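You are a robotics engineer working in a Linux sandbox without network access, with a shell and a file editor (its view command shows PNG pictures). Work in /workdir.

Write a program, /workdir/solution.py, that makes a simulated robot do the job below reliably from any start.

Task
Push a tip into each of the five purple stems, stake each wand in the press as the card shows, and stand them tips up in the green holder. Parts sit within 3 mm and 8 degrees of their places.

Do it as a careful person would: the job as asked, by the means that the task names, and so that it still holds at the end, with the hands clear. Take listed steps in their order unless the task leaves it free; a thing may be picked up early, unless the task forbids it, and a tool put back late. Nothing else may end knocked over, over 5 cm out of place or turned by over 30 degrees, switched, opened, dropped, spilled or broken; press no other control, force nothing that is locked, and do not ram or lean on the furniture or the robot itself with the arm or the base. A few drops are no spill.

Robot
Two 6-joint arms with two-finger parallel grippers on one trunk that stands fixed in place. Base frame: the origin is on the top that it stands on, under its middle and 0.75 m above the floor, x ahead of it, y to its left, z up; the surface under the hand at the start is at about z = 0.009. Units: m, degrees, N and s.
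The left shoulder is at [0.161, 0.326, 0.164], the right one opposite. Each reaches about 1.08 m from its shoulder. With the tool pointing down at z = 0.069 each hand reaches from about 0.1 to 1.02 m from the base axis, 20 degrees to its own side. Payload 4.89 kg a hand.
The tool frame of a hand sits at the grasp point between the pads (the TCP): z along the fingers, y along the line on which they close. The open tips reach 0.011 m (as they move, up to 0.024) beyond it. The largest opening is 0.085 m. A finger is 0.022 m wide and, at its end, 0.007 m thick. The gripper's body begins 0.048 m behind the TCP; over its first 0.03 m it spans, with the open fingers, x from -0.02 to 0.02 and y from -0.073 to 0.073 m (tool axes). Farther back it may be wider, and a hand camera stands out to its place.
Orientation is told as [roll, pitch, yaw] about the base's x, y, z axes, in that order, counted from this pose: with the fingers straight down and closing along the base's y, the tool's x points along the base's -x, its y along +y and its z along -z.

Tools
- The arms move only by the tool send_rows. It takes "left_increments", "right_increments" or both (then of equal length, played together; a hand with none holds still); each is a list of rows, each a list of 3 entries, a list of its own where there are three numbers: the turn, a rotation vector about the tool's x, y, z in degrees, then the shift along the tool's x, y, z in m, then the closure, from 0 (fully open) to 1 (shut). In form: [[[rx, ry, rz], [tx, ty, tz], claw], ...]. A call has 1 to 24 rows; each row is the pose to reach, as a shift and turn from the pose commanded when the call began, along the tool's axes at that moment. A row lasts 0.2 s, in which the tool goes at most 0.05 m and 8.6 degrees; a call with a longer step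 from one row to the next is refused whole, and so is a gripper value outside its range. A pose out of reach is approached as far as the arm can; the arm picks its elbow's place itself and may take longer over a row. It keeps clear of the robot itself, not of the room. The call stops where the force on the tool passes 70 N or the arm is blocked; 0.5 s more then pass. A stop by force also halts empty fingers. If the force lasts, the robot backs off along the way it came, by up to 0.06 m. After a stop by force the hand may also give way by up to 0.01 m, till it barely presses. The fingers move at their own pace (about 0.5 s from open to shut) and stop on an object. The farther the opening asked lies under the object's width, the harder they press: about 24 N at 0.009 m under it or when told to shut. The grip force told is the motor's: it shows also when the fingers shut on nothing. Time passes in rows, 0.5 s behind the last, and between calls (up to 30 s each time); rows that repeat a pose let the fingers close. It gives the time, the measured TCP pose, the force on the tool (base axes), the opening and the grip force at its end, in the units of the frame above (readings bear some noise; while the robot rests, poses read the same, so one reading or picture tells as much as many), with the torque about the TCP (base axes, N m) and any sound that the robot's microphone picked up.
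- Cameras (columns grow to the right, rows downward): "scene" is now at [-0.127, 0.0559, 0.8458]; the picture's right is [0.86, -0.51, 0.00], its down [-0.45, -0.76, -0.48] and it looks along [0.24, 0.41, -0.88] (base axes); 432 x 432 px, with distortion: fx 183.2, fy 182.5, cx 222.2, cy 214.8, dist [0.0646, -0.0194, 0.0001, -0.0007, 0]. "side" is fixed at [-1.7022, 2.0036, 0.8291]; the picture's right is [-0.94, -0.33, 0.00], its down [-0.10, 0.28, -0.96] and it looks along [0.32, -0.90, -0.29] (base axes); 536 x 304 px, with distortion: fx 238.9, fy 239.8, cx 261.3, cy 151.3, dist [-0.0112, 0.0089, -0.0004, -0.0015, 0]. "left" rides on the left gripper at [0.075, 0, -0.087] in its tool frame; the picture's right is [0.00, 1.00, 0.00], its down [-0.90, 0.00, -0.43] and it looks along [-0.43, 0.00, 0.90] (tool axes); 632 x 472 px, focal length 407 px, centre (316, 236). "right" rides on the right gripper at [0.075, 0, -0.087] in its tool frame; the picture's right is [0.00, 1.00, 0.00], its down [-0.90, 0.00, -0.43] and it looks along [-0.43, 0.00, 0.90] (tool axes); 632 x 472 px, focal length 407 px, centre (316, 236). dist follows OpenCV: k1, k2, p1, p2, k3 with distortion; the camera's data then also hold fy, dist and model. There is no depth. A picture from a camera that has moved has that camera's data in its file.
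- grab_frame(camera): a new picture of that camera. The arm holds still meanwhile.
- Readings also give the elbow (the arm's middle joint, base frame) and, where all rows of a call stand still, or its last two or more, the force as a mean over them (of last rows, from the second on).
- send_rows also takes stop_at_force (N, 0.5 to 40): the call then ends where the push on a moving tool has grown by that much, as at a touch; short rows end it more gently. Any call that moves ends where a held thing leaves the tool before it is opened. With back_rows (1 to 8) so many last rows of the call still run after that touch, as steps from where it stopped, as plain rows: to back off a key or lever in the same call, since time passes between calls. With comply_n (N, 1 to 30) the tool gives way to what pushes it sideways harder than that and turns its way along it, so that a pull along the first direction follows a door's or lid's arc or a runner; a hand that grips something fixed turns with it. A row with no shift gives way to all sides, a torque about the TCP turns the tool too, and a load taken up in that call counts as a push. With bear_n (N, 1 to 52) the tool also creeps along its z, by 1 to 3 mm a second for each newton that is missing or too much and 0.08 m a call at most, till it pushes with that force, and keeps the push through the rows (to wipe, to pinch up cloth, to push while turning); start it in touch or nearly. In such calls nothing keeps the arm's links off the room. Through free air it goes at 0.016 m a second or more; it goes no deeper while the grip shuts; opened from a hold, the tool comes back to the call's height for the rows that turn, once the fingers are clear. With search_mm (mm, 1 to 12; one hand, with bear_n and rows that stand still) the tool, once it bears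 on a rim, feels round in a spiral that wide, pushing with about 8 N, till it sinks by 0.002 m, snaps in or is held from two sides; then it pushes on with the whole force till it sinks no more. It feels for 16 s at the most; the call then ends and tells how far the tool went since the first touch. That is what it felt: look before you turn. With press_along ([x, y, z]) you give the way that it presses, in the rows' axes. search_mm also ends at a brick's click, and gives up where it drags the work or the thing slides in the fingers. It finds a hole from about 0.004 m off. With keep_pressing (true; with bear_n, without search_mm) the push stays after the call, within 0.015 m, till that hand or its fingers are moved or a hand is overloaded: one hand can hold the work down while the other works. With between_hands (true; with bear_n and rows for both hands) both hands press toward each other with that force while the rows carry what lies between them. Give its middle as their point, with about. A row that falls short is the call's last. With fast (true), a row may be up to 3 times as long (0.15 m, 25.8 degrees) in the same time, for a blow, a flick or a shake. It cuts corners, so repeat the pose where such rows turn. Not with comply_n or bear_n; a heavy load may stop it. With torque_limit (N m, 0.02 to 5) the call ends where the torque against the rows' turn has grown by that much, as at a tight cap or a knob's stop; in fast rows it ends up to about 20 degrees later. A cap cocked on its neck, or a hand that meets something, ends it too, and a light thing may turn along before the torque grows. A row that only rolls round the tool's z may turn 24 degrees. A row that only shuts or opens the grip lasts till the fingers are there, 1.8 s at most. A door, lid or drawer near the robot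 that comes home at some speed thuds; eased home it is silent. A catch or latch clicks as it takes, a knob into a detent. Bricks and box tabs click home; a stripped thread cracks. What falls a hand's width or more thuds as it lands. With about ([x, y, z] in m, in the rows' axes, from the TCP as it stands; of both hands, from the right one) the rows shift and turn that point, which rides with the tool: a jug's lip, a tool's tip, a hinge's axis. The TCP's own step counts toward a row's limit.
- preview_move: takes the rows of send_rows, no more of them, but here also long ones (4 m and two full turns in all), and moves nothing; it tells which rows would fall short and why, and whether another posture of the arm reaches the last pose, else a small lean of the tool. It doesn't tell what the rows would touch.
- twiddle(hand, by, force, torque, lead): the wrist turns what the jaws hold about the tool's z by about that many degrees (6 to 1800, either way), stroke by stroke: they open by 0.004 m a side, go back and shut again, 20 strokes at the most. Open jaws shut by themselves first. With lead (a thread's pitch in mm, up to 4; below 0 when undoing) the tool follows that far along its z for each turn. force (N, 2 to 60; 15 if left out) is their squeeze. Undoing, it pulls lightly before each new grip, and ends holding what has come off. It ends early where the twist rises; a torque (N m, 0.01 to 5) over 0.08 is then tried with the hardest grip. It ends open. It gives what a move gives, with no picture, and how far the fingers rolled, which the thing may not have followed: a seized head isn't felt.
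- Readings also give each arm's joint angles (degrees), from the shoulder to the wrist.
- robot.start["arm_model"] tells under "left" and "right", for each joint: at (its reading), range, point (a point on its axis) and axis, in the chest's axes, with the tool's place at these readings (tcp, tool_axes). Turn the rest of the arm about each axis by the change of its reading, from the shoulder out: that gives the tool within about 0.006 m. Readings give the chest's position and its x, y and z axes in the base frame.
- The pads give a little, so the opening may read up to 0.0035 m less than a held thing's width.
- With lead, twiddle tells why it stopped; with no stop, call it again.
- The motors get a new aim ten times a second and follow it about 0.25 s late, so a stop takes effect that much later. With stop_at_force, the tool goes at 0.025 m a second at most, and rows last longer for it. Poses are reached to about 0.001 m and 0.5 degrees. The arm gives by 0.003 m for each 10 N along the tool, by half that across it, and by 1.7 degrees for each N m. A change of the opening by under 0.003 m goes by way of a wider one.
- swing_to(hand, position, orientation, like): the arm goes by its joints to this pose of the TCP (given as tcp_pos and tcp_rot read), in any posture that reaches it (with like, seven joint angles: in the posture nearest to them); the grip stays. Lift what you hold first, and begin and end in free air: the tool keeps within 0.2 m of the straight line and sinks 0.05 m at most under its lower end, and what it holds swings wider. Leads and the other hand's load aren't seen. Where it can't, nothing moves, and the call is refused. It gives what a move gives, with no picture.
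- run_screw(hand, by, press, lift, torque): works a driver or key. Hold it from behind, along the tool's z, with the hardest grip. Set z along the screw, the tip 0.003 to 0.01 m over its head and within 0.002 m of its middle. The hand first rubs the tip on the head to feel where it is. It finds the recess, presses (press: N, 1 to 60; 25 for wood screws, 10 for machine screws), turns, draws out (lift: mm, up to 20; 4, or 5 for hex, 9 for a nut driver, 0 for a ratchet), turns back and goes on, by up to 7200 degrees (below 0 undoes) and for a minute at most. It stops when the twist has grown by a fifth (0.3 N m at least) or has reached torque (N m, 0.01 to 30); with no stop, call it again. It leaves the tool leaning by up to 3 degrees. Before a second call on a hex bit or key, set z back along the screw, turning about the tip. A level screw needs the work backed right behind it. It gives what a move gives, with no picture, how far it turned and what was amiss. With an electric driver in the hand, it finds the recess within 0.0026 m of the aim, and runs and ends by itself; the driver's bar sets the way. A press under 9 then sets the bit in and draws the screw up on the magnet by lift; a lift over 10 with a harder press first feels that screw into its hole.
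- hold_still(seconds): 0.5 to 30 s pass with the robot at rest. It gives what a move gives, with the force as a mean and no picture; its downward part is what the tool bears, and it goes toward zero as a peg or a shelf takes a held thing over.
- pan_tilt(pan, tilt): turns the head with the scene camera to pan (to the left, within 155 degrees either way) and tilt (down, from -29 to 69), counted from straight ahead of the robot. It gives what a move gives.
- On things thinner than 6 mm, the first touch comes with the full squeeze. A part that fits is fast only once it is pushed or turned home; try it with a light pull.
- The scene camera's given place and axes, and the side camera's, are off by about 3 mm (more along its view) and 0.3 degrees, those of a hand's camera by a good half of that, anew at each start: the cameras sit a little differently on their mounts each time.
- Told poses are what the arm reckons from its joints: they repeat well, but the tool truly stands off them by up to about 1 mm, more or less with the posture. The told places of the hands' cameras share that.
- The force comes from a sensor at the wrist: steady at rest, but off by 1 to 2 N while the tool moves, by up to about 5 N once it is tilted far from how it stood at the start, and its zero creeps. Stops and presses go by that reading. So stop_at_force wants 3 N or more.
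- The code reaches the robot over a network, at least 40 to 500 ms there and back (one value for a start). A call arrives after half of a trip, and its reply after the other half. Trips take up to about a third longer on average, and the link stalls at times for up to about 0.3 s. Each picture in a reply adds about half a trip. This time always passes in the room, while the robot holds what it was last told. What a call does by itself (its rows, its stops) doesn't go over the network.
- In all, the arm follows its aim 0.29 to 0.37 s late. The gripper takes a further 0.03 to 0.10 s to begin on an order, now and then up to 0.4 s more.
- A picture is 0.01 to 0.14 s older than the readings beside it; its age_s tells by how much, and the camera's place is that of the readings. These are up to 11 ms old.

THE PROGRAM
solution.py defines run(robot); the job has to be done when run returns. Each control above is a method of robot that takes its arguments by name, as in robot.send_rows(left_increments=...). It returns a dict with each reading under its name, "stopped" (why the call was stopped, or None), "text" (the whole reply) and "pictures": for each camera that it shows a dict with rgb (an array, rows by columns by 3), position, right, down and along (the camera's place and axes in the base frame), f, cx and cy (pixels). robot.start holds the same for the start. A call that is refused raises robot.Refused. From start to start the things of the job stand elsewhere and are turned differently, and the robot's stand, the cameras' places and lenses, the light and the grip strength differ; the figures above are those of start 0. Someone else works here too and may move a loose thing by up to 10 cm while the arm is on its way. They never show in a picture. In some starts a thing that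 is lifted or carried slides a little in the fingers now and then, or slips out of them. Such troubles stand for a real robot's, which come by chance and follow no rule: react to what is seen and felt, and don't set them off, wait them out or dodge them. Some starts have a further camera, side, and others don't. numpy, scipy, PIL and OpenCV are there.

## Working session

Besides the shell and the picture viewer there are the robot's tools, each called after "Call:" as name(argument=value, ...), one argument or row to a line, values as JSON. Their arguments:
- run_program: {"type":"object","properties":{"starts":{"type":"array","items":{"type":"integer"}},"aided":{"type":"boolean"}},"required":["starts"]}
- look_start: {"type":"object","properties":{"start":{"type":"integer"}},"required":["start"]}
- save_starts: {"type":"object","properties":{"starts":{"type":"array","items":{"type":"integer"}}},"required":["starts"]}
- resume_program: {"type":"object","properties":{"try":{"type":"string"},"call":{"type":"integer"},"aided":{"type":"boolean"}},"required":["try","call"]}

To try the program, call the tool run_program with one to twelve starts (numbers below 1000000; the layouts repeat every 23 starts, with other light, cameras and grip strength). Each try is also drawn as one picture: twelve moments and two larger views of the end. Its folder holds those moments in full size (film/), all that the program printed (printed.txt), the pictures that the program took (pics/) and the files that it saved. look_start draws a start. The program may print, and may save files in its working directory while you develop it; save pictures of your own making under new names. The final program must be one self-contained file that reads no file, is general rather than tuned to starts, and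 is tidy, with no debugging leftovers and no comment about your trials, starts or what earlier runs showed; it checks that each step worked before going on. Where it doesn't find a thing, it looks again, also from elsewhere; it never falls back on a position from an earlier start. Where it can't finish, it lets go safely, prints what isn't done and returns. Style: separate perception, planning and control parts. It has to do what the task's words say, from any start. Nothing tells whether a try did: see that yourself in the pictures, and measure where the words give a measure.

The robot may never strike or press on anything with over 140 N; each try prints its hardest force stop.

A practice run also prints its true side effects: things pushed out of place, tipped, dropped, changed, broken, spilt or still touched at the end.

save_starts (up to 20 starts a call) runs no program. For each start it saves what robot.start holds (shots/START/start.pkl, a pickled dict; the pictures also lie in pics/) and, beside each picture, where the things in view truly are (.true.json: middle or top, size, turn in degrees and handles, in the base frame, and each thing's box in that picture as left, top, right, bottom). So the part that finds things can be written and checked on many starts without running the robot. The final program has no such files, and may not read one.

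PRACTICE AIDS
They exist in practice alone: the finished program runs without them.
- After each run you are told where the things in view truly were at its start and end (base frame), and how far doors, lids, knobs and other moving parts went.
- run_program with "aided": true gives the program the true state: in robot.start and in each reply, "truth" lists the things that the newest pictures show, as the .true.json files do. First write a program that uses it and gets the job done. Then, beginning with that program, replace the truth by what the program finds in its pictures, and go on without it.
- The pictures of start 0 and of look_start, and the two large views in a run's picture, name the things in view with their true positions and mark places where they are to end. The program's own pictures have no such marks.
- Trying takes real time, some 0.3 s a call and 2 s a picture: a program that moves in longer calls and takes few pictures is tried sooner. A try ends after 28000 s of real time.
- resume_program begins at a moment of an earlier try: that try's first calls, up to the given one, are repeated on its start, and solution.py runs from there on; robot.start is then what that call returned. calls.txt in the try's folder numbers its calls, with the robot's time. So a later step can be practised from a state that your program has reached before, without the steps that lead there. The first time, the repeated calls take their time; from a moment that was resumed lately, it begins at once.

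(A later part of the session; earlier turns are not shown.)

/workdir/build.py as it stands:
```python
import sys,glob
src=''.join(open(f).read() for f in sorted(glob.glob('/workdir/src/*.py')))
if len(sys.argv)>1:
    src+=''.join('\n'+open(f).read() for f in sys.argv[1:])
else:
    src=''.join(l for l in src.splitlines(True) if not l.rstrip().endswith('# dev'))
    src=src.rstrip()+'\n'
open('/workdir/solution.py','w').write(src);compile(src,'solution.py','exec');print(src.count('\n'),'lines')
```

```bash
cd /workdir && cat src/10_head.py src/40_hand.py src/41_mover.py
```

```text
"""Tip, stake and rack five lip-gloss wands.

Parts: dimensions, geometry, perception, planning, control, the job.
Lengths are in metres; angles are in degrees unless they are joint angles.
"""
import contextlib
import copy
import functools
import itertools
from dataclasses import dataclass, field
from typing import Callable

import cv2
import numpy as np
from scipy import ndimage
from scipy.optimize import linear_sum_assignment
from scipy.spatial.transform import Rotation

# ======================================================================
# Dimensions
# ======================================================================

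X, Y, Z = np.eye(3)
WANDS = 5

# A stem is a cap with a hollow shaft; a tip is a head on a shank.
CAP_R, CAP_LEN = 0.009, 0.021
SHAFT_R, STEM_LEN = 0.00275, 0.054
HEAD_R, HEAD_LEN = 0.0027, 0.022
SHANK_R, SHANK_LEN = 0.0012, 0.006
TIP_LEN = HEAD_LEN + SHANK_LEN
WAND_LEN = STEM_LEN + HEAD_LEN

# The station in its own frame: origin on the bench under the anvil, x toward the stop.
RACK_Y = {"yellow": 0.285, "black": 0.355, "green": -0.285}
HOLE_X = -0.024 + 0.042 * np.arange(WANDS)
RACK_X, RACK_HALF, RACK_TOP = (-0.045, 0.165), 0.017, 0.020
HOLE_R, HOLE_FLOOR = 0.0100, 0.011
PLATE_TOP, ANVIL_HALF, ANVIL_TOP = 0.010, (0.009, 0.040), 0.051
GROOVE_Y, GROOVE_Z, GROOVE_HALF = 0.015, 0.0457, 0.0037
STOP_X, STOP_HALF, STOP_TOP = 0.0255, 0.022, 0.065
TRIGGER_X, TRIGGER_Y, TRIGGER_TOP = (-0.049, -0.025), (-0.021, 0.027), 0.037
BENCH_EDGE = 0.43
LEVELS = (0, PLATE_TOP, RACK_TOP)
CARD_FOOT, CARD_HALF, CARD_RISE = (0.25, 0.225), 0.18, (0.137, 0.238)
CARD_LINE = (0.008, 0.164, 0.0245)  # the left end of its red line, from the middle of its foot

# Boxes are (x0, x1, y0, y1, z0, z1); tubes are (radius, points).
PRESS_BOXES = [
    (-0.062, 0.124, -0.160, 0.160, 0, PLATE_TOP),
    (-ANVIL_HALF[0], ANVIL_HALF[0], -ANVIL_HALF[1], ANVIL_HALF[1], 0, ANVIL_TOP),
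    (STOP_X, STOP_X + 0.005, -STOP_HALF, STOP_HALF, 0, STOP_TOP),
    (STOP_X, 0.110, -0.020, 0.020, 0, 0.022),
    (*TRIGGER_X, *TRIGGER_Y, 0, TRIGGER_TOP),
    (0.168, 0.248, -0.035, 0.035, 0, 0.042),
]
MIRRORED_BOXES = [
    (-0.032, 0.032, 0.080, 0.104, 0, 0.078),
    (-0.058, 0.058, 0.080, 0.104, 0, 0.028),
    (-0.024, 0.024, 0.104, 0.155, 0.02, 0.071),
    (-0.047, 0.021, 0.216, 0.221, 0, 0.068),
    (-0.047, -0.042, 0.135, 0.221, 0, 0.068),
]
MIRRORED_TUBES = [
    (0.006, [(0, 0.070, GROOVE_Z), (0, 0.080, GROOVE_Z)]),
    (0.001, [(0, 0.040, GROOVE_Z), (0, 0.070, GROOVE_Z)]),
    (0.0128, [(0, 0.155, GROOVE_Z), (0, 0.181, GROOVE_Z)]),
    (0.0098, [(0, 0.181, GROOVE_Z), (0, 0.206, GROOVE_Z)]),
    (0.005, [(0, 0.218, GROOVE_Z), (0, 0.223, GROOVE_Z)]),
    (0.009, [(0.019, 0.115, 0.07), (0.019, 0.115, 0.102)]),
    (0.009, [(0.019, 0.146, 0.07), (0.019, 0.146, 0.102)]),
    (0.006, [(0.019, 0.146, 0.080), (0.057, 0.171, 0.085), (0.093, 0.171, 0.087), (0.126, 0.162, 0.078),
             (0.150, 0.143, 0.067), (0.176, 0.100, 0.050), (0.191, 0.065, 0.036), (0.197, 0.035, 0.026)]),
    (0.006, [(0.019, 0.115, 0.080), (0.056, 0.140, 0.084), (0.078, 0.142, 0.088), (0.107, 0.137, 0.085),
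             (0.132, 0.127, 0.074), (0.151, 0.103, 0.059), (0.167, 0.071, 0.040), (0.177, 0.035, 0.026)]),
]
SUPPLY_TUBES = [
    (0.006, [(0.207, -0.043, 0.012), (0.221, -0.066, 0.011), (0.229, -0.090, 0.007), (0.208, -0.138, 0.005),
             (0.200, -0.164, 0.009), (0.202, -0.180, 0.014), (0.211, -0.197, 0.018), (0.232, -0.200, 0.016)]),
    (0.006, [(0.296, -0.199, 0.013), (0.321, -0.199, 0.008), (0.352, -0.206, 0.004)]),
]
ROOM_BOXES = [
    (-0.45, 0.45, -2.0, 0.6, -0.1, 0),
    (0.37, 0.60, -2.0, 2.0, 0, 2.0),
    (0.198, 0.270, -0.212, -0.188, 0.036, 0.054),
    (0.230, 0.300, -0.214, -0.186, 0, 0.054),
    (0.235, 0.285, -0.232, -0.168, 0, 0.008),
    (-0.09, 0.25, -1.2, -0.32, 0, 0.030),
    (-0.07, 0.18, -1.2, -0.48, 0, 0.090),
    (0.20, 0.40, -1.2, -0.47, 0, 0.300),
]

# The gripper.
FULL_GAP = 0.085
PAD_HALF, PAD_THICK, PAD_LEN = 0.011, 0.007, 0.0375
TOOL_DOWN = np.diag([-1.0, 1.0, -1.0])


# ======================================================================
# Geometry
# ======================================================================

def norm(v):
    return np.linalg.norm(v, axis=-1)


def unit(v):
    v = np.asarray(v, float)
    return v / np.maximum(norm(v), 1e-12)[..., None]


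def lattice(*ranges):
    return np.array(list(itertools.product(*ranges)), float)


def heading(angle):
    return np.array([np.cos(np.radians(angle)), np.sin(np.radians(angle)), 0.0])


def bearing_of(v):
    return np.degrees(np.arctan2(v[1], v[0]))


def turn(axis, angle):
    return Rotation.from_rotvec(unit(axis) * np.radians(angle)).as_matrix()


def angle_between(a, b):
    return np.degrees(np.arccos(np.clip(unit(a) @ unit(b), -1, 1)))


def across(axis):
    """Two unit vectors square to the axis and to each other; the first is level unless the axis is upright."""
    first = unit(np.cross(axis, X) if abs(axis[2]) > 0.9 else np.cross(Z, axis))
    return first, np.cross(axis, first)


@dataclass(frozen=True, eq=False)
class Pose:
    p: np.ndarray
    R: np.ndarray

    def apply(self, points):
        return np.asarray(points, float) @ self.R.T + self.p

    def local(self, points):
        return (np.asarray(points, float) - self.p) @ self.R

    def inverse(self):
        return Pose(-self.p @ self.R, self.R.T)

    def __mul__(self, other):
        return Pose(self.apply(other.p), self.R @ other.R)

    def shifted(self, shift):
        return Pose(self.p + shift, self.R)

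    def rotvec(self):
        return Rotation.from_matrix(self.R).as_rotvec(degrees=True)

    @staticmethod
    def of(numbers):
        """From a shift and a rotation vector."""
        return Pose(np.array(numbers[:3], float), Rotation.from_rotvec(numbers[3:], degrees=True).as_matrix())


def between(start, goal, share):
    twist = Rotation.from_rotvec(share * (start.inverse() * goal).rotvec(), degrees=True)
    return Pose(start.p + share * (goal.p - start.p), start.R @ twist.as_matrix())


def straight_line(start, goal, step=0.006):
    return [between(start, goal, share) for share in np.linspace(0, 1, 2 + int(norm(goal.p - start.p) / step))]


@dataclass(frozen=True, eq=False)
class Rod:
    """Where a stem, a tip or a wand is: the middle of its lower end, and the way it points."""
    foot: np.ndarray
    axis: np.ndarray

    def at(self, length):
        return self.foot + np.multiply.outer(length, self.axis)

    def moved(self, pose):
        return Rod(pose.apply(self.foot), pose.R @ self.axis)

    @property
    def lean(self):
        return angle_between(self.axis, Z)


def rod_frame(rod):
    """The frame with z along the rod; where that isn't upright, x is level and y points up."""
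    return Pose(rod.foot, np.column_stack([*across(rod.axis), rod.axis]))


CAMERA_MOUNT = Pose(np.array([0.075, 0.0, -0.087]), turn(Y, -25.5) @ turn(Z, 90))


def finger_reach(gap):
    """How far the finger ends lie beyond the TCP at this opening."""
    return np.sqrt(0.0575 ** 2 - (gap / 2 - 0.0057) ** 2) - 0.033


def segment_distance(points, starts, ends):
    """Distances from n points to m segments, n by m."""
    along = ends - starts
    offset = points[:, None] - starts
    share = np.clip((offset * along).sum(-1) / np.maximum((along * along).sum(-1), 1e-12), 0, 1)
    return norm(offset - share[..., None] * along)


def box_distance(points, boxes):
    """Signed distances from n points to m upright boxes, n by m."""
    out = np.maximum(boxes[:, 0::2] - points[:, None], points[:, None] - boxes[:, 1::2])
    return norm(np.maximum(out, 0)) + np.minimum(out.max(-1), 0)


# ======================================================================
# Control
# ======================================================================

class Setback(Exception):
    """A step didn't work; the job looks again and goes on from what it sees."""


def spaced(path, step, twist, eased=False):
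    """Poses along the path that lie no more than the step and the twist apart."""
    costs = [max(norm(b.p - a.p) / step, norm((a.inverse() * b).rotvec()) / twist, 1e-9) for a, b in zip(path, path[1:])]
    marks = np.r_[0, np.cumsum(costs)]
    strides = np.ones(int(np.ceil(marks[-1])))
    if eased and marks[-1] > 0.2:
        strides = np.r_[0.4, strides[1:], 0.5, 0.2]
    places = np.interp(np.cumsum(strides) / strides.sum() * marks[-1], marks, range(len(path)))
    return [between(path[k], path[k + 1], place - k) for place in places for k in [min(int(place), len(path) - 2)]]


class Hand:
    """One arm's hand: sends it along poses and keeps its last readings."""

    def __init__(self, robot, side):
        self.robot, self.side, self.reply = robot, side, robot.start
        self.aim = self.pose
        self.closure = float(np.clip(1 - self.gap / FULL_GAP, 0, 1))
        self.heard = ""

    def reading(self, name):
        return np.array(self.reply[f"{self.side}_{name}"], float)

    @property
    def pose(self):
        axes = Rotation.from_euler("xyz", self.reading("tcp_rot"), degrees=True).as_matrix() @ TOOL_DOWN
        return Pose(self.reading("tcp_pos"), axes)

    @property
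    def gap(self):
        return float(np.clip(self.reading("finger_gap"), 0, FULL_GAP))

    @property
    def force(self):
        return self.reading("force")

    def send(self, poses, **options):
        """One row for each pose. Tells why the hand stopped early: "touch", "loss", "block" or "limit"; else None."""
        for first in range(0, len(poses), 24):
            start, batch = self.aim, poses[first:first + 24]
            steps = [start.inverse() * pose for pose in batch]
            rows = [[step.rotvec().tolist(), step.p.tolist(), self.closure] for step in steps]
            self.reply = self.robot.send_rows(**{self.side + "_increments": rows}, **options)
            self.heard += " ".join(line for line in self.reply["text"].splitlines() if line.startswith("heard"))
            self.aim, stopped = batch[-1], self.reply["stopped"]
            if stopped and "as was asked" in stopped:
                line = [pose for a, b in zip([start] + batch, batch) for pose in straight_line(a, b, 0.0001)]
                self.aim = line[np.argmin(norm(np.array([pose.p for pose in line]) - self.pose.p))]
                return "touch"
            if stopped or "out of reach" in self.reply["text"] or norm(self.pose.p - self.aim.p) > 0.008:
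                log("STOP", stopped, self.force, self.pose.p - self.aim.p, [k for k in self.reply["text"].splitlines() if "reach" in k])  # dev
                self.aim = self.pose
                return "limit" if not stopped else "loss" if "left the tool" in stopped else "block"
        return None

    def follow(self, legs, step=0.035):
        """Through free air along the legs, easing into and out of each, and to rest."""
        return self.send([pose for leg in legs for pose in spaced(leg, step, 8.0, eased=True)] + [legs[-1][-1]] * 2)

    def move(self, pose, step=0.012, rest=0, **options):
        """Straight to the pose, by no more than the step in a row, with some rows of rest at the end."""
        return self.send(spaced([self.aim, pose], step, 4.0) + [pose] * rest, **options)

    def shift(self, shift, **options):
        return self.move(self.aim.shifted(shift), **options)

    def grip(self, *gaps):
        """Sets the opening to each of the gaps in turn."""
        rows = [[[0, 0, 0], [0, 0, 0], 1 - gap / FULL_GAP] for gap in gaps]
        self.reply, self.closure = self.robot.send_rows(**{self.side + "_increments": rows}), rows[-1][-1]

    def squeeze(self):
        self.grip(0, 0)

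    def pinch(self, width, opening):
        """Holds a thin part lightly, so that it doesn't jump. The fingers come from the opening, and were shut before."""
        self.grip(width - 0.0007, width - 0.0007)
        if self.reading("grasp_force") < 2:
            self.grip(opening)
            self.grip(width - 0.001, width - 0.001)


class Mover:
    """Moves the hand, with what it holds, among the things of the world, and takes its pictures."""

    def __init__(self, hand, world):
        self.hand, self.world = hand, world
        self.mount = CAMERA_MOUNT
        self.part = self.hold = None

    def planner(self, gap=None, caution=0.0):
        load = part_capsules(self.hold, self.part.length) if self.part else ()
        return Planner(self.world.arm, self.world.obstacles(self.part), self.hand.gap if gap is None else gap, load, caution)

    def check(self, stop=None):
        """Passes a touch on, and raises a setback if the part has left the fingers or the arm was blocked."""
        if self.part and (stop == "loss" or self.hand.gap < 0.0015):
            self.forget()
            raise Setback("the part slipped out of the fingers")
        if stop in ("block", "limit"):
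            raise Setback("the arm was blocked")
        return stop == "touch"

    def forget(self):
        self.part.rod, self.part.lost = self.hold.moved(self.hand.pose), True
        self.part = self.hold = None

    def reach(self, goal):
        """Goes to the pose if there is a free way to it; a wider one, if the robot finds it too near to itself."""
        for caution in (0, 0.006, 0.012):
            legs = self.planner(caution=caution).way(self.hand.aim, goal)
            stop = legs and self.hand.follow(legs, 0.022 if self.part else 0.035)
            if stop != "limit":
                self.check(stop)
                return bool(legs)
        return False

    def go(self, goal):
        if not self.reach(goal):
            raise Setback("there is no free way")

    def move(self, pose, **options):
        return self.check(self.hand.move(pose, **options))

    def rise(self, height, **options):
        return self.move(raised(self.hand.aim, height), **options)

    def lift(self, *rises):
        self.check(self.hand.send([raised(self.hand.aim, rise) for rise in rises]))

    def foot(self):
        """Where the lower end of the held part is."""
        return self.hand.pose.apply(self.hold.foot)

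    def line_up(self, pose, tolerance):
        """Comes down to the pose, always in the same way, till the joints' friction is made up for."""
        goal = pose.apply(self.hold.foot)
        for _ in range(4):
            start = pose.shifted((0.001, 0.001, 0.004))
            rows = spaced([self.hand.aim, start], 0.012, 4.0) + [start] + spaced([start, pose], 0.002, 4.0) + [pose]
            self.check(self.hand.send(rows))
            miss = goal - self.foot()
            log("   line", (miss * 1000).round(2))  # dev
            if norm(miss[:2]) < tolerance:
                break
            pose = pose.shifted(0.85 * miss)

    def look(self):
        picture = self.hand.robot.grab_frame(camera=self.hand.side)["pictures"][self.hand.side]
        view = View(picture, self.hand.pose, self.hand.gap)
        view.camera = view.tool * self.mount
        record(self, picture, view)  # dev
        return view

    def look_at(self, target, bearing, tilt, distance):
        """A list with one view of a point of the station, or an empty one where the arm finds no pose for it."""
        station = self.world.station
        poses = self.planner(FULL_GAP).lookouts(station.apply(target), bearing + station.rotvec()[2], tilt, distance)
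        if not any(self.reach(pose) for pose in itertools.islice(poses, 5)):
            return []
        if self.hand.closure > 0:
            self.hand.grip(FULL_GAP)
        return [self.look()]

    def glances(self):
        """Views from where the hand is, and then from a little way off."""
        start = self.hand.aim
        yield self.look()
        for shift in ((0, 0.03, -0.01), (0, -0.03, -0.01), (0, 0, -0.04), (-0.04, 0, -0.03)):
            pose = start.shifted(start.R @ shift)
            if self.planner().clearance(pose) > 0.005 and self.reach(pose):
                yield self.look()


class Surveyor:
    """Takes the views from which the station, the camera's mount and the parts are found."""

    # Each look is a point of the station, and the camera's bearing, tilt and distance from it.
    ROUND = [((0.08, 0.30, 0.02), 180, 25, 0.30), ((0.06, 0.29, 0.02), 135, 42, 0.21), ((0.03, 0.30, 0.02), 90, 25, 0.28),
             ((0.03, 0.30, 0.02), 0, 25, 0.27), ((0.05, 0.31, 0.02), -90, 25, 0.27)]
    GREEN = ((0.06, -0.285, 0.02), 90, 25, 0.22)

    def __init__(self, mover):
        self.mover, self.world = mover, mover.world
        self.swings = itertools.cycle((0, 40, -40, 110, -110))

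    def survey(self):
        mover, world = self.mover, self.world
        green = mover.look_at(*self.GREEN)
        views = [view for look in self.ROUND for view in mover.look_at(*look)]
        world.station = sight_station(green + views) or world.station
        rack = self._calibrate(views, green, world.rack("yellow"), 2.0)
        holder, support = fit_fixture(green, "green", world.rack("green"), (0.006, 0.001, 0.0002, 0.3),
                                      (20, 10, 4, 2)) if green else (None, 0)
        if support < 0.5:
            raise Setback("the green holder isn't to be seen")
        left = unit((rack.p - holder.p) * (1, 1, 0))
        self._calibrate(views, green, Pose(rack.p * (1, 1, 0), np.c_[np.cross(left, Z), left, Z]), 0.02)
        world.card = find_card(views, world.station) or world.card
        world.stems, world.tips = [], [Part(hole, TIP_LEN) for hole in world.holes("black")]
        self.update(views)

    def _calibrate(self, views, others, rack, turn_spread):
        mount, rack, support = calibrate(views, rack, turn_spread) if len(views) > 2 else (None, None, 0)
        if support < 0.6:
            raise Setback("the yellow rack isn't to be seen")
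        log("calibrated", rack.p.round(4), round(support, 2), ((CAMERA_MOUNT.inverse() * mount).p * 1000).round(2))  # dev
        self.mover.mount, self.world.station = mount, rack * Pose(-RACK_Y["yellow"] * Y, np.eye(3))
        for view in views + others:
            view.camera = view.tool * mount
        return rack

    def update(self, views):
        """Matches the stems and tips in these views with the known ones."""
        self._update_stems(views)
        self._update_tips(views)

    def _update_stems(self, views):
        """A known stem that doesn't show counts as moved only if one too many shows elsewhere."""
        world = self.world
        found = find_stems(views, world.card, any(part.length == WAND_LEN for part in world.stems))
        known = [part for part in world.stems if not part.lost]
        new = [rod for rod in found if all(norm(rod.at(CAP_LEN / 2) - part.rod.at(CAP_LEN / 2)) > CAP_R for part in known)]
        for part in self.absent(views, known)[:max(len(known) + len(new) - world.stem_count, 0)]:
            part.lost = True
        world.stems += [Part(rod, STEM_LEN) for rod in reclaim(world.stems, new)[:world.stem_count - len(world.stems)]]

    def absent(self, views, parts):
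        """Those of the stems at whose places the views show no purple, the clearest case first."""
        shadows = [Shadow(view, self.world.card) for view in views]
        votes = {part: sum(shadow.vote(part.rod) for shadow in shadows) for part in parts}
        return sorted((part for part in parts if votes[part] < -1.2), key=votes.get)

    def _update_tips(self, views):
        world = self.world

        def support(hole, unseen):
            return fit_tip(views, hole, (0.0003,) * 3 + (0.5,) * 3, RACK_TOP + 0.001)[1].support(unseen=unseen)

        for tip in world.tips:
            tip.lost |= world.stands_in(tip, "black") and support(tip.rod, 1) < 0.15
        if any(tip.lost for tip in world.tips):
            reclaim(world.tips, [hole for hole in world.free_holes("black") if support(hole, 0) > 0.6])
        if any(tip.lost for tip in world.tips):
            fixtures = Obstacles(world.station, world.card, world.body)
            reclaim(world.tips, [rod for rod in find_tips(views, world.body + world.capsules())
                                 if fixtures.distance(rod.at([0.018, TIP_LEN])).min() > 0.0005])

    def search(self):
        """Looks over the bench, beginning where a lost part was last, till all parts are known.
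        Each search looks from other sides than the one before."""
        world, swing = self.world, next(self.swings)
        spots = list(lattice((-0.10, 0.04, 0.18), (0.37, 0.23, 0.07, -0.09, -0.25, -0.39), [0.01])) + list(
            lattice([0.30], (-0.05, -0.25), [0.01]))
        last = [world.station.local(part.rod.foot) * (1, 1, 0) + 0.01 * Z for part in world.stems + world.tips if part.lost]
        first = last[0] if last else world.station.local(world.rack("yellow").p)
        for spot in last + sorted(spots, key=lambda spot: norm(spot - first)):
            if not world.all_known():
                self.update([view for bearing, tilt in ((0, 15), (70, 30), (-70, 30))
                             for view in self.mover.look_at(spot, bearing + swing, tilt, 0.24)])

    def inspect(self):
        """Looks whether the finished wands still stand in the green holder, and so takes the hand away from them."""
        views = [view for bearing in (60, 120) for view in self.mover.look_at(self.GREEN[0], bearing, 35, 0.28)]
        for part in self.absent(views, [part for part in self.world.stems if self.world.stands_in(part, "green")]):
            part.lost = True
```

```bash
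cd /workdir && cat src/42_skills.py src/50_job.py
```

```text
class Handler:
    """Takes parts up and puts them in their places. Each step checks its outcome and raises a setback if it failed."""

    def __init__(self, mover):
        self.mover, self.hand, self.world = mover, mover.hand, mover.world

    def see(self, part, rod):
        """Looks whether the stem is at this rod and notes where exactly. Gives the view."""
        for view in self.mover.glances():
            found = refit_stem(view, rod, part.length == WAND_LEN)
            part.rod, part.lost = found or rod, found is None
            if found:
                return view
        raise Setback("a stem isn't where it should be")

    def hover(self, part, transfer):
        """Brings the open fingers over the part and looks at it once more. Gives the pose in which to grip it."""
        mover, hand, opening, planned = self.mover, self.hand, transfer.grip.opening, part.rod
        if hand.gap > opening + 0.004:
            hand.grip(opening)
        above = raised(transfer.pick, HOVER)
        mover.go(above)
        if part.length == TIP_LEN:
            hand.grip(0, opening)
        else:
            if abs(hand.gap - opening) > 0.001:
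                hand.grip(opening)
            self.see(part, planned)
        if norm(hand.aim.p - above.p) > 0.001:
            mover.go(above)
        return carried(transfer.pick, planned, part.rod)

    def pick(self, part, transfer):
        mover, hand, grip = self.mover, self.hand, transfer.grip
        log("pick", self.world.station.local(part.rod.foot).round(3), part.rod.axis.round(2), gd(grip), "->", self.world.station.local(transfer.target.foot).round(3), round(transfer.cost, 2))  # dev
        part.failed_grips.append(transfer.pick)
        hand.heard = ""
        pose = self.hover(part, transfer)
        mover.move(raised(pose, 0.03))
        if mover.move(pose, step=0.005, rest=1, stop_at_force=5):
            log("   met", ((hand.pose.p - pose.p) * 1000).round(1), hand.force)  # dev
            if hand.pose.p[2] > pose.p[2] + 0.001:
                self.back_off(part, grip, "the fingers met something on their way down")
            mover.rise(0.0007, rest=1)
        if part.length == TIP_LEN and self.world.stands_in(part, "black"):
            hand.pinch(grip.width, grip.opening)
        else:
            hand.squeeze()
        log("   gap", hand.gap, ((hand.pose.p - pose.p) * 1000).round(2), hand.reading("grasp_force"))  # dev
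        if not -0.002 < hand.gap - grip.width < 0.003:
            self.back_off(part, grip, "the fingers didn't get the part")
        meant, got = (part.rod.moved(tool.inverse()) for tool in (pose, hand.pose))
        mover.part, mover.hold = part, Rod(np.where(Y, meant.foot, got.foot), unit(np.where(Y, meant.axis, got.axis)))
        planner = mover.planner()
        least = min(planner.load_room(hand.aim), 0) - 0.001
        mover.lift(*itertools.takewhile(lambda rise: planner.load_room(raised(hand.aim, rise)) > least,
                                        (0.002, 0.005, 0.009, 0.014, 0.022, 0.03)))
        part.failed_grips.pop()

    def back_off(self, part, grip, reason):
        if self.hand.gap < grip.opening - 0.003:
            self.hand.grip(grip.opening)
        self.mover.rise(HOVER)
        part.lost = True
        raise Setback(reason)

    def bring(self, transfer, height):
        """Carries the held stem to so far above its target and sees how it sits in the fingers. Gives the view."""
        mover = self.mover
        mover.go(raised(transfer.place, height))
        view = mover.look()
        mover.hold, slid = fit_held_stem(view, mover.hold, mover.part.length == WAND_LEN)
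        if slid or abs(self.hand.gap - transfer.grip.width) > 0.003:
            raise Setback("the part has slid in the fingers")
        return view

    def placing_pose(self, transfer, target):
        """The pose near the planned one that puts the part on the target, as it now sits in the fingers."""
        pose = carried(transfer.place, self.mover.hold.moved(transfer.place), target, transfer.place.R[:, 1])
        if min(self.mover.planner(transfer.grip.opening).rooms(pose)) < -0.0015:
            raise Setback("the part sits too badly in the fingers")
        return pose

    def release(self, opening):
        self.hand.grip(opening)
        self.mover.forget()
        self.mover.lift(0.004, 0.012, 0.024, 0.036, HOVER, HOVER, HOVER)

    def feel_in(self, pose, height, slack, offsets):
        """Lowers the part from this height to the pose, at one offset after another, till it gets within the slack."""
        mover, goal = self.mover, pose.apply(self.mover.hold.foot)
        for offset in offsets:
            mover.line_up(pose.shifted(height * Z + offset), 0.0006)
            touched = mover.move(self.hand.aim.shifted((goal - mover.foot()) * Z), step=0.001, stop_at_force=4)
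            log("   down", touched, ((mover.foot() - goal) * 1000).round(2), self.hand.force)  # dev
            if not touched or mover.foot()[2] < goal[2] + slack or "snap" in self.hand.heard:
                return True
        return False

    def stand(self, part, transfer, colour):
        """Stands the stem or wand in a hole of the rack."""
        mover = self.mover
        hole = min(self.world.holes(colour), key=lambda rod: norm(rod.foot - transfer.target.foot))
        self.pick(part, transfer)
        shift = fixture_shift(self.bring(transfer, 0.022), self.world.station, colour)
        target = Rod(transfer.target.foot + shift, Z)
        pose = self.placing_pose(transfer, target)
        rim = RACK_TOP - target.foot[2]
        if not self.feel_in(pose, rim + 0.002, rim - 0.003, probes(0.0012)):
            raise Setback("the cap doesn't go into the hole")
        self.release(transfer.grip.opening)
        self.see(part, hole)
        if not self.world.stands_in(part, colour):
            part.lost = True
            raise Setback("the cap doesn't sit in the hole")

    def lay_aside(self, part, transfer):
        """Lays the part on a clear spot; where it comes to rest is left to be seen."""
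        self.pick(part, transfer)
        self.mover.go(raised(transfer.place, 0.022))
        self.mover.move(transfer.place, step=0.003, stop_at_force=4)
        self.release(transfer.grip.opening)

    def push_tip(self, tip, stem, transfer):
        """Pushes the tip fully home in the stem. It comes straight down from high up, as it may have slid in the fingers."""
        mover, hand = self.mover, self.hand
        self.pick(tip, transfer)
        mover.go(raised(transfer.place, 0.026))
        self.see(stem, stem.rod)
        pose = self.placing_pose(transfer, Rod(stem.rod.at(STEM_LEN - SHANK_LEN), Z))
        mover.line_up(pose.shifted((SHANK_LEN + 0.014) * Z), 0.0005)
        entered = hand.aim.shifted(-(SHANK_LEN + 0.011) * Z)
        mover.move(hand.aim.shifted(-0.012 * Z), step=0.002, stop_at_force=4)
        mover.look()  # dev
        if "snap" not in hand.heard and not self.feel_in(pose.shifted(0.0025 * Z), 0.0055, 0.0015, probes(0.0009)):
            raise Setback("the tip doesn't go into the stem")
        touched = mover.move(hand.aim.shifted(-0.0075 * Z), step=0.0007, stop_at_force=10)
        log("   home", touched, ((hand.pose.p - pose.p) * 1000).round(2), hand.force, hand.heard)  # dev
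        if "snap" not in hand.heard:
            self.push_harder(entered, transfer.grip)
        self.release(transfer.grip.opening)
        if "snap" not in hand.heard:
            raise Setback("the tip didn't snap home")
        self.world.tips.remove(tip)
        stem.length = WAND_LEN

    def push_harder(self, pose, grip):
        """Takes the tip that sticks in the stem anew, with the full squeeze, and pushes it on."""
        self.hand.grip(grip.opening)
        self.mover.move(pose, step=0.003, rest=1)
        self.hand.squeeze()
        self.mover.check()
        touched = self.mover.move(pose.shifted(-0.010 * Z), step=0.0007, stop_at_force=15)
        log("   harder", touched, ((self.hand.pose.p - pose.p) * 1000).round(2), self.hand.force, self.hand.heard)  # dev

    def lay_in_press(self, wand, transfer):
        """Lays the wand in the left groove and slides it forward till its tip meets the stop."""
        mover, hand, world = self.mover, self.hand, self.world
        self.pick(wand, transfer)
        shift = fixture_shift(self.bring(transfer, HOVER), world.station, "press")
        self.bring(transfer, 0.018)
        target = Rod(transfer.target.foot + shift, transfer.target.axis)
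        pose = self.placing_pose(transfer, target)
        sideways = [step * np.cross(Z, target.axis) for step in (0, -0.0008, 0.0008, -0.0016, 0.0016)]
        if not self.feel_in(pose, 0.009, 0.0015, sideways):
            raise Setback("the wand doesn't go into the groove")
        ahead = (world.groove().foot + shift - mover.foot()) @ target.axis + 0.0012
        touched = mover.move(hand.aim.shifted(ahead * target.axis), step=0.0005, rest=1, stop_at_force=6)
        log("   stop", touched, ((mover.foot() - target.at(0.003)) * 1000).round(2), hand.force)  # dev
        self.release(transfer.grip.opening)

    def at_stop(self, wand):
        """Looks whether the wand lies in the groove with its tip at the stop."""
        groove = self.world.groove()
        view = self.see(wand, groove)
        foot = wand.rod.foot - fixture_shift(view, self.world.station, "press")
        log("   at stop", ((foot - groove.foot) * 1000).round(2), round(angle_between(wand.rod.axis, groove.axis), 1))  # dev
        return -0.001 < (foot - groove.foot) @ groove.axis < 0.0025 and angle_between(wand.rod.axis, groove.axis) < 5

    def strike(self, wand):
        """Presses the free half of the trigger, once."""
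        mover, hand = self.mover, self.hand
        axes = hand.aim.R
        spot = self.world.station.apply((np.mean(TRIGGER_X), TRIGGER_Y[0] + 0.009, TRIGGER_TOP))
        pose = finger_end_pose(spot - PAD_HALF * axes[:, 0], axes, 0)
        hand.grip(0)
        mover.go(raised(pose, 0.006))
        hand.heard = ""
        touched = mover.move(raised(pose, -0.006), step=0.0007, stop_at_force=6)
        log("   strike", touched, ((hand.pose.p - pose.p) * 1000).round(2), hand.force, hand.heard)  # dev
        mover.look()  # dev
        wand.staked = "click" in hand.heard or hand.pose.p[2] < pose.p[2] - 0.003
        mover.check(hand.send([raised(pose, rise) for rise in (-0.002, -0.001, 0, 0.002, 0.01, 0.025, HOVER)]))
        if not wand.staked:
            raise Setback("the trigger didn't click")

    def put_down(self):
        """Sets whatever is held down gently, on a clear spot if one can be reached."""
        mover, hand = self.mover, self.hand
        poses = self.world.setting_down(mover.planner(hand.gap + 0.010), hand.aim, mover.part, mover.hold)
        if not any(mover.reach(pose) for pose in itertools.islice(poses, 6)):
            print("No clear spot is within reach; the part is set down where it is.")
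        depth = mover.hold.moved(hand.aim).at(np.array([0, mover.part.length]))[:, 2].min() + 0.005
        hand.shift(-depth * Z, step=0.002, stop_at_force=4)
        self.release(min(hand.gap + 0.010, FULL_GAP))


# ======================================================================
# The job
# ======================================================================

class Job:
    PATIENCE, MOST_STEPS = 7, 80

    def __init__(self, robot):
        self.robot = robot
        self.hand, self.spare = Hand(robot, "left"), Hand(robot, "right")
        self.world = self.mover = self.surveyor = self.handler = None

    def park_spare_hand(self):
        """Takes the right hand out of the way. Gives capsules round that arm and the trunk."""
        start, spare = self.robot.start, self.spare
        base = np.array(start["arm_model"]["right"]["point"][0]) + start["chest position"]
        up = Pose(np.r_[spare.aim.p[:2], 0.40], spare.aim.R)
        spare.follow([[spare.aim, up], [up, Pose(np.r_[base[:2] + (0.32, -0.10), 0.40], up.R)]])
        head, tcp = np.array(start["pictures"]["scene"]["position"]), spare.pose.p
        return [(np.zeros(3), 0.2 * Z, 0.06), (-0.06 * X, head * (1, 0, 1), 0.07), (base * (1, 1, 0), base, 0.07),
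                (base, base + 0.16 * unit(np.cross(Z, tcp - base)), 0.09), (tcp, tcp + 0.25 * Z, 0.1),
                (spare.reading("elbow"), tcp + 0.25 * Z, 0.1)]

    def sightings(self):
        """Rough poses of the station: from where the head looks now, and then with the head turned."""
        for pan in (None, 45, 0, 80, -40):
            if pan is not None:
                self.robot.pan_tilt(pan=pan, tilt=58)
            station = sight_station([View(self.robot.grab_frame(camera=name)["pictures"][name])
                                     for name in (("scene",) if pan is None else ("scene", "left"))])
            if station:
                yield station

    def prepare(self):
        start = self.robot.start
        arm, body = ArmModel(start["arm_model"]["left"], np.array(start["chest position"])), self.park_spare_hand()
        for station in self.sightings():
            self.world = World(arm, station, body)
            self.mover = Mover(self.hand, self.world)
            self.surveyor, self.handler = Surveyor(self.mover), Handler(self.mover)
            with contextlib.suppress(Setback):
                return self.surveyor.survey()
        raise Setback("the press and its racks aren't to be seen")

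    def attempt(self, part, step, *details):
        """Does one step for the part. Then, also after a setback, the hand is empty and all parts are looked for."""
        try:
            step(part, *details)
        except (Setback, self.robot.Refused) as setback:
            print(f"Setback: {setback}.")
            part.setbacks += 1
        self.let_go()
        self.find_parts()

    def let_go(self):
        with contextlib.suppress(Setback):
            if self.mover and self.mover.part:
                self.handler.put_down()

    def find_parts(self):
        """Searches, twice if need be, for the parts whose places aren't known; then goes on without them."""
        for _ in range(2):
            with contextlib.suppress(Setback):
                self.surveyor.search()
        self.world.give_up_lost()

    def waiting(self, condition):
        return [part for part in self.world.stems if part.setbacks < self.PATIENCE and condition(part)]

    def carry_out(self, part, transfer, colour):
        if transfer is None:
            part.lost = True
            raise Setback("no grip reaches a stem")
        if transfer.frees:
            self.handler.lay_aside(part, transfer)
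        else:
            self.handler.stand(part, transfer, colour)

    def stand(self, part, colour, holes):
        world, start, goal = self.world, self.hand.aim, self.world.standing(holes)
        self.carry_out(part, world.plan(start, part, goal) or world.plan_freeing(start, part, goal), colour)

    def fit_tip(self, stem):
        world, goal = self.world, self.world.tipping(stem)
        tips = sorted(world.tips, key=lambda tip: (len(tip.failed_grips), world.stands_in(tip, "black"),
                                                   norm(tip.rod.foot - stem.rod.foot)))
        for plan, tip in itertools.product((world.plan, world.plan_freeing), tips):
            transfer = plan(self.hand.aim, tip, goal)
            if transfer:
                return self.handler.lay_aside(tip, transfer) if transfer.frees else self.handler.push_tip(tip, stem, transfer)
        for tip in tips:
            tip.lost = True
        raise Setback("no tip is within reach")

    def advance_wand(self, wand):
        """Takes a wand one step on: into the press and through its stroke, or into the green holder."""
        world, handler = self.world, self.handler
        if wand.staked:
            return self.stand(wand, "green", world.free_holes("green", wand))
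        if any(world.in_press(part.rod) for part in world.stems if part is not wand):
            raise Setback("another wand lies in the press")
        transfer = world.plan(self.hand.aim, wand, world.laying())
        if transfer is None:
            return self.stand(wand, "yellow", world.free_holes("yellow")[::-1])
        handler.lay_in_press(wand, transfer)
        if not handler.at_stop(wand):
            raise Setback("the wand doesn't lie at the stop")
        return handler.strike(wand)

    def step(self):
        """Does the next step of the job. Tells whether there was one."""
        world = self.world
        loose = self.waiting(lambda part: part.length == STEM_LEN and not world.stands_in(part, "yellow"))
        bare = self.waiting(lambda part: part.length == STEM_LEN and world.tips)
        wands = self.waiting(lambda part: part.length == WAND_LEN and not (part.staked and world.stands_in(part, "green")))
        if loose:
            part, transfer = world.plan_racking(self.hand.aim, loose)
            self.attempt(part, self.carry_out, transfer, "yellow")
        elif bare:
            self.attempt(min(bare, key=lambda part: norm(part.rod.foot - world.arm.base)), self.fit_tip)
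        elif wands:
            self.attempt(max(wands, key=lambda part: (world.in_press(part.rod), not world.stands_in(part, "yellow"),
                                                      norm(part.rod.foot - world.arm.base))), self.advance_wand)
        return bool(loose or bare or wands)

    def work(self):
        self.find_parts()
        for _ in range(self.MOST_STEPS):
            if not self.step():
                self.surveyor.inspect()
                if self.world.all_known():
                    return
                self.find_parts()

    def report(self):
        stems = self.world.stems if self.world else []
        done = sum(part.staked and self.world.stands_in(part, "green") for part in stems)
        if done == WANDS:
            print("All five wands are staked and stand in the green holder.")
        else:
            tipped, staked = sum(part.length == WAND_LEN for part in stems), sum(part.staked for part in stems)
            print(f"Not done: of five stems, {WANDS - tipped} lack a tip, {WANDS - staked} aren't staked "
                  f"and {WANDS - done} don't stand in the green holder.")


def run(robot):
    job = Job(robot)
    try:
        job.prepare()
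        job.work()
    except (Setback, robot.Refused) as trouble:
        print(f"Stopping: {trouble}.")
        job.let_go()
    job.report()
```

```bash
cd /workdir && cat src/31_grips.py src/32_world.py
```

```text
NARROW_ROLLS = (0, -12, 12)
WIDE_ROLLS = NARROW_ROLLS + (-24, 24, -36, 36, -50, 50)


def finger_end_pose(point, axes, gap):
    """The pose that puts the middle between the finger ends at the point."""
    return Pose(point - finger_reach(gap) * axes[:, 2], axes)


@functools.lru_cache(None)
def rolled(angle):
    return Pose(np.zeros(3), turn(Z, angle))


@dataclass(frozen=True, eq=False)
class Grip:
    """How the fingers hold a rod: the tool's pose in the rod's frame, and how far it may roll round a lying one."""
    tool: Pose
    width: float
    opening: float
    cost: float
    rolls: tuple = NARROW_ROLLS

    def poses(self, rod, rolls=None):
        """The grip from all round an upright rod, or from above a lying one."""
        frame, angles = rod_frame(rod), range(0, 360, 15) if abs(rod.axis[2]) > 0.86 else rolls or self.rolls
        return [pose for angle in angles for pose in [frame * rolled(angle) * self.tool] if pose.R[2, 2] < 0.01]

    @property
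    def fingers(self):
        return self.tool.apply(finger_points(self.width))


def slanted_axes(slant):
    """Tool axes in a rod's frame. At slant 0 the fingers come end on over its top, at 90 square to it; above 0 the
    camera is on the side of its top, below 0 on the side of its foot."""
    cos, sin = heading(abs(slant))[:2]
    closing, ahead = (X if slant < 0 else -X), -sin * Y - cos * Z
    return np.c_[np.cross(closing, ahead), closing, ahead]


def side_grip(slant, along, beyond, width, opening, cost):
    """The grip that has the middle of the finger ends so far along the rod and so far beyond its axis."""
    return Grip(finger_end_pose(along * Z - beyond * Y, slanted_axes(slant), width), width, opening, cost)


def shaft_grips(rod):
    """Grips on the shaft with which a stem or a wand can be stood in a hole."""
    slants, best = ((0, 15, 30, 45, 60), 0) if rod.lean < 30 else ((15, 25, 35, 45, 55, 65, 75), rod.lean / 2)
    places = [(0.036, 0, 0.021, 0), (0.036, 0, 0.013, 0.6)]
    places += [(0.046, aside, 0.0105, 1.2 + 50 * abs(aside)) for aside in ((0, -0.005, 0.005) if rod.lean < 30 else (0,))]
    grips = []
    for slant, side, (along, aside, opening, cost) in itertools.product(slants, (1, -1), places):
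        cos, sin = heading(slant)[:2]
        beyond = min(0.004 * sin, 0.0065 - PAD_HALF * cos) if rod.lean > 60 else 0.002 * sin + aside
        if (slant or side > 0) and (slant < 20 or not aside):
            grips.append(side_grip(side * slant, along, beyond, 2 * SHAFT_R, opening,
                                   abs(slant - best) / 50 + 0.2 * (side > 0 and slant > 20) + cost))
    return grips


def cap_grips(slants):
    """Grips on the cap that keep the fingers off the trigger while the wand lies in the press."""
    grips = []
    for slant in slants:
        cos, sin = heading(slant)[:2]
        start, corner = (0.0138, 0.0182) if slant >= 60 else (0.0145, 0.007 / cos)
        ahead = corner - PAD_HALF
        grips.append(side_grip(slant, start + ahead * sin, ahead * cos, 2 * CAP_R, 0.028, abs(slant - 60) / 60))
    return grips


def tip_grips(rod):
    """Grips on a tip's head that leave its shank free."""
    if rod.lean < 30:
        return [side_grip(slant, 0.013 + 0.005 * sin, 0.002 * sin, 2 * HEAD_R, 0.015, abs(slant) / 40 + 0.1 * (slant > 0))
                for slant in (0, 10, -10, 20, -20, 30, -30, 45, -45, 60, -60) for sin in [abs(heading(slant)[1])]]
    return [side_grip(side * slant, 0.020 - 0.002 * cos, 0.0015 - PAD_HALF * cos, 2 * HEAD_R, opening,
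                      (90 - slant) / 30 + 0.2 * (side < 0) + cost)
            for slant in (90, 85, 75, 65, 55, 45) for cos in [heading(slant)[0]] for side in (1, -1)
            for opening, cost in ((0.015, 0), (0.010, 0.6))]


def loose_grips(rod, length):
    """Any grip with which a part can be taken out of a tight spot: from the side, or by its two ends."""
    if length == TIP_LEN:
        spots = [(0.017, HEAD_R, 0), (0.009, HEAD_R, 0.4), (0.024, HEAD_R, 0.6)]
        spans, depths = [(TIP_LEN, 0.0012), (TIP_LEN, 0)], [(0.0015, 0)]
    else:
        spots = [(0.0105, CAP_R, 0), (0.003, CAP_R, 0.5), (0.018, CAP_R, 0.4), (0.034, SHAFT_R, 0.2),
                 (0.050, SHAFT_R, 0.7)] + [(0.066, HEAD_R, 1.0)] * (length == WAND_LEN)
        spans, depths = [(CAP_LEN, -0.004), (length, 0.003)], [(0.005, 0), (0.002, 0.5)]
    grips = []
    for (along, radius, cost), (depth, shallow), aside, slant in itertools.product(
            spots, depths, (0, -0.008, 0.008), [-0.1, *range(-180, 181, 5)]):
        axes = slanted_axes(slant)
        grip = Grip(finger_end_pose(along * Z + axes @ (aside, 0, depth), axes, 2 * radius), 2 * radius, 2 * radius + 0.006,
                    abs(abs(slant) - rod.lean) / 60 + cost + shallow + 40 * abs(aside), WIDE_ROLLS)
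        _, up, ahead = grip.fingers.T
        if length == TIP_LEN or radius == CAP_R or not np.any((ahead < CAP_LEN + 0.002) & (np.abs(up) < CAP_R + 0.002)):
            grips.append(grip)
    for (span, depth), aside, side in itertools.product(spans, (0, -0.005, 0.005, -0.0098, 0.0098), (1, -1)):
        axes = np.c_[side * X, side * Z, -Y]
        grips.append(Grip(finger_end_pose(span / 2 * Z + axes @ (aside, 0, depth), axes, span), span, span + 0.007,
                          0.8 + 10 * span + 40 * abs(aside) + 0.5 * (depth == 0), WIDE_ROLLS))
    return grips


@dataclass(frozen=True, eq=False)
class Goal:
    """Where a part is to go. grips(rod) gives the grips that serve, targets(grip) pairs of rod and cost.
    With no targets, the part is only to be gripped."""
    grips: Callable
    targets: Callable = None


@dataclass(frozen=True, eq=False)
class Transfer:
    """How a part is moved: the grip, the tool's poses at both ends, and where the part is let go."""
    grip: Grip
    pick: Pose
    place: Pose
    target: Rod
    cost: float

    @property
    def frees(self):
        """Whether it only takes the part out of a tight spot."""
        return self.grip.rolls == WIDE_ROLLS


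def plan_transfer(arm, obstacles, start, rod, goal, failed=()):
    """The easiest transfer of the rod to the goal, or None. Grips like those that have failed count as hard."""
    def likeness(pose):
        return sum(np.exp(-norm(pose.p - other.p) / 0.02 - norm((pose.R - other.R).ravel())) for other in failed)

    best = Transfer(None, None, None, None, np.inf)
    for grip in sorted(goal.grips(rod), key=lambda grip: grip.cost):
        if grip.cost + 0.3 >= best.cost:
            break
        planner = Planner(arm, obstacles, grip.opening)
        picks = [(cost + grip.cost + 0.5 * planner.travel(start, pose) + 3 * likeness(pose), pose)
                 for pose in planner.fitting(grip.poses(rod)) for cost in [planner.cost(pose, HOVER)] if cost < best.cost]
        least, easiest = min(picks, key=lambda pick: pick[0], default=(np.inf, None))
        if goal.targets is None and least < best.cost:
            best = Transfer(grip, easiest, easiest, rod, least)
        for target, extra in goal.targets(grip) if least < best.cost else ():
            for place in grip.poses(target, NARROW_ROLLS) if least + extra < best.cost else ():
                cost = extra + planner.cost(place, HOVER)
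                for pick_cost, pick in picks if least + cost < best.cost else ():
                    total = cost + pick_cost + planner.travel(pick, place)
                    if total < best.cost:
                        best = Transfer(grip, pick, place, target, total)
    return best if best.grip else None


@dataclass(eq=False)
class Part:
    rod: Rod
    length: float
    staked: bool = False
    lost: bool = False
    setbacks: int = 0
    failed_grips: list = field(default_factory=list)


def reclaim(parts, rods):
    """Puts the lost ones of the parts at the nearest of the rods. Gives the rods that are left over."""
    lost = [part for part in parts if part.lost]
    distances = np.reshape([norm(rod.foot - part.rod.foot) for part in lost for rod in rods], (len(lost), len(rods)))
    rows, columns = linear_sum_assignment(distances)
    for row, column in zip(rows, columns):
        lost[row].rod, lost[row].lost = rods[column], False
    return [rod for column, rod in enumerate(rods) if column not in columns]


class World:
    """What is known of the station and the parts."""

    def __init__(self, arm, station, body):
        self.arm, self.body = arm, body
        self.station, self.card = station, station * Pose(np.r_[CARD_FOOT, 0] - 0.04 * X, np.eye(3))
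        self.stems, self.tips, self.stem_count = [], [], WANDS

    def all_known(self):
        return len(self.stems) == self.stem_count and not any(part.lost for part in self.stems + self.tips)

    def give_up_lost(self):
        self.stems, self.tips = ([part for part in parts if not part.lost] for parts in (self.stems, self.tips))
        self.stem_count = len(self.stems)

    def rack(self, colour):
        return self.station * Pose(RACK_Y[colour] * Y, np.eye(3))

    def holes(self, colour):
        """Where parts stand in the rack."""
        floor = RACK_TOP - SHANK_LEN if colour == "black" else HOLE_FLOOR
        return [Rod(self.rack(colour).apply((x, 0, floor)), Z) for x in HOLE_X]

    def groove(self):
        """Where a wand lies in the press."""
        return Rod(np.array([STOP_X - WAND_LEN, GROOVE_Y, GROOVE_Z]), X).moved(self.station)

    def stands_in(self, part, colour):
        return not part.lost and part.rod.lean < 6 and any(
            norm(part.rod.foot - hole.foot) < 0.003 for hole in self.holes(colour))

    def in_press(self, rod):
        groove = self.groove()
        return norm(rod.foot - groove.foot) < 0.012 and angle_between(rod.axis, groove.axis) < 12

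    def capsules(self, *without):
        return [capsule for part in self.stems + self.tips if part not in without and not part.lost
                for capsule in part_capsules(part.rod, part.length)]

    def obstacles(self, *without):
        return Obstacles(self.station, self.card, self.body + self.capsules(*without))

    def free_holes(self, colour, without=None):
        others = Capsules(self.body + self.capsules(without))
        return [hole for hole in self.holes(colour) if others.distance(hole.at([0.012, 0.025])).min() > CAP_R + 0.002]

    def standing(self, holes):
        """The goal of standing a stem or a wand in one of the holes, rather an early one."""
        def targets(grip):
            short = max(RACK_TOP - HOLE_FLOOR + 0.0015 - grip.fingers[:, 2].min(), 0.0015)
            return [(Rod(hole.at(short), Z), 0.25 * k) for k, hole in enumerate(holes)]

        return Goal(lambda rod: cap_grips((60, 55, 50, 45, 40)) if self.in_press(rod) else shaft_grips(rod), targets)

    def laying(self):
        """The goal of laying a wand in the groove, a little short of the stop and above the trigger."""
        groove = self.groove()
        return Goal(lambda rod: cap_grips((60, 65)), lambda grip: [(Rod(groove.at(-0.003) + 0.0015 * Z, groove.axis), 0)])

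    @staticmethod
    def tipping(stem):
        return Goal(tip_grips, lambda grip: [(Rod(stem.rod.at(STEM_LEN - SHANK_LEN), Z), 0)])

    def plan(self, start, part, goal):
        return plan_transfer(self.arm, self.obstacles(part), start, part.rod, goal, part.failed_grips)

    def clear_spots(self, part):
        """Places on the bench where the part can lie with room round it, the roomiest first."""
        obstacles, spots = self.obstacles(part), []
        places = self.station.apply(lattice(np.arange(-0.16, 0.23, 0.03), np.arange(-0.24, BENCH_EDGE - 0.07, 0.02), [0.024]))
        places = places[(obstacles.distance(places) > 0.022) & (norm((places - self.arm.base)[:, :2]) > 0.18)]
        height = 0.001 + (HEAD_R if part.length == TIP_LEN else CAP_R)
        for place, angle in itertools.product(places, range(0, 360, 30)):
            rod = Rod(place - 0.015 * heading(angle), heading(angle))
            if obstacles.distance(rod.at(np.linspace(0, part.length, 5))).min() > 0.022:
                room = obstacles.distance(rod.at([-0.03, 0.03, 0.09]) + 0.056 * Z).min()
                spots.append((room - 0.05 * norm(place - part.rod.foot), Rod(np.r_[rod.foot[:2], height], rod.axis)))
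        return [rod for _, rod in sorted(spots, key=lambda spot: -spot[0])]

    def plan_freeing(self, start, part, goal):
        """A transfer that lays the part where it can be taken up for the goal."""
        obstacles, spots = self.obstacles(part), self.clear_spots(part)
        easily = Goal(lambda rod: sorted(goal.grips(rod), key=lambda grip: grip.cost)[:8], goal.targets)

        @functools.lru_cache(None)
        def onward(spot):
            transfer = plan_transfer(self.arm, obstacles, start, Rod(spot.foot - 0.001 * Z, spot.axis), easily)
            return transfer.cost if transfer else np.inf

        def targets(grip):
            planner = Planner(self.arm, obstacles, grip.opening)
            reached = (spot for spot in spots if any(planner.cost(pose, HOVER) < 1 for pose in grip.poses(spot, [0])))
            useful = (spot for spot in itertools.islice(reached, 60) if onward(spot) < 3)
            return [(spot, 0.3 * onward(spot)) for spot in itertools.islice(useful, 2)]

        return self.plan(start, part, Goal(lambda rod: loose_grips(rod, part.length), targets))

    def setting_down(self, planner, start, part, hold):
        """Poses that have the held part, tilted as it is, a little above a clear spot."""
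        rod = hold.moved(start)
        for spot in self.clear_spots(part):
            pose = Pose(start.p, turn(Z, bearing_of(spot.axis) - bearing_of(rod.axis)) @ start.R)
            ends = hold.moved(pose).at(np.array([0, part.length]))
            pose = pose.shifted(np.r_[(spot.at(part.length / 2) - ends.mean(0))[:2], 0.03 - ends[:, 2].min()])
            if planner.cost(pose.shifted(-0.012 * Z), HOVER) < 1:
                yield pose

    def reserved_grip(self, start, part, loose):
        """Of the grips that would get the stem if the other loose ones were gone, the best, as a transfer."""
        obstacles = self.obstacles(*loose)
        return (plan_transfer(self.arm, obstacles, start, part.rod, Goal(shaft_grips))
                or plan_transfer(self.arm, obstacles, start, part.rod, Goal(lambda rod: loose_grips(rod, STEM_LEN))))

    def harmless_holes(self, part, reserved):
        """The free yellow holes in which the stem would be least in the way of the reserved grips."""
        def harm(hole):
            obstacles = Obstacles(self.station, self.card, part_capsules(hole, STEM_LEN))
            return sum(Planner(self.arm, obstacles, transfer.grip.opening).cost(transfer.pick, HOVER) == np.inf
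                       for other, transfer in reserved.items() if transfer and other is not part)

        harms = {hole: harm(hole) for hole in self.free_holes("yellow", part)}
        return [hole for hole in harms if harms[hole] == min(harms.values())]

    def plan_racking(self, start, loose):
        """Which of the loose stems to move next, and how. Those in tight spots go first, while there is most room."""
        reserved = {part: self.reserved_grip(start, part, loose) for part in loose}
        order = sorted(filter(reserved.get, loose), key=lambda part: part.setbacks - reserved[part].cost - part.rod.lean / 45)
        for part in order:
            goal = self.standing(self.harmless_holes(part, reserved))
            transfer = (self.plan_freeing if reserved[part].frees else self.plan)(start, part, goal)
            if transfer and (transfer.frees or transfer.cost < reserved[part].cost + 1.3):
                return part, transfer
        for plan, part in itertools.product((self.plan, self.plan_freeing), order):
            transfer = plan(start, part, self.standing(self.free_holes("yellow", part)))
            if transfer:
                return part, transfer
        return loose[0], None
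```

```bash
cd /workdir && python3 build.py dev.py && python3 -m py_compile solution.py && echo ok
```

```text
2102 lines
ok
```

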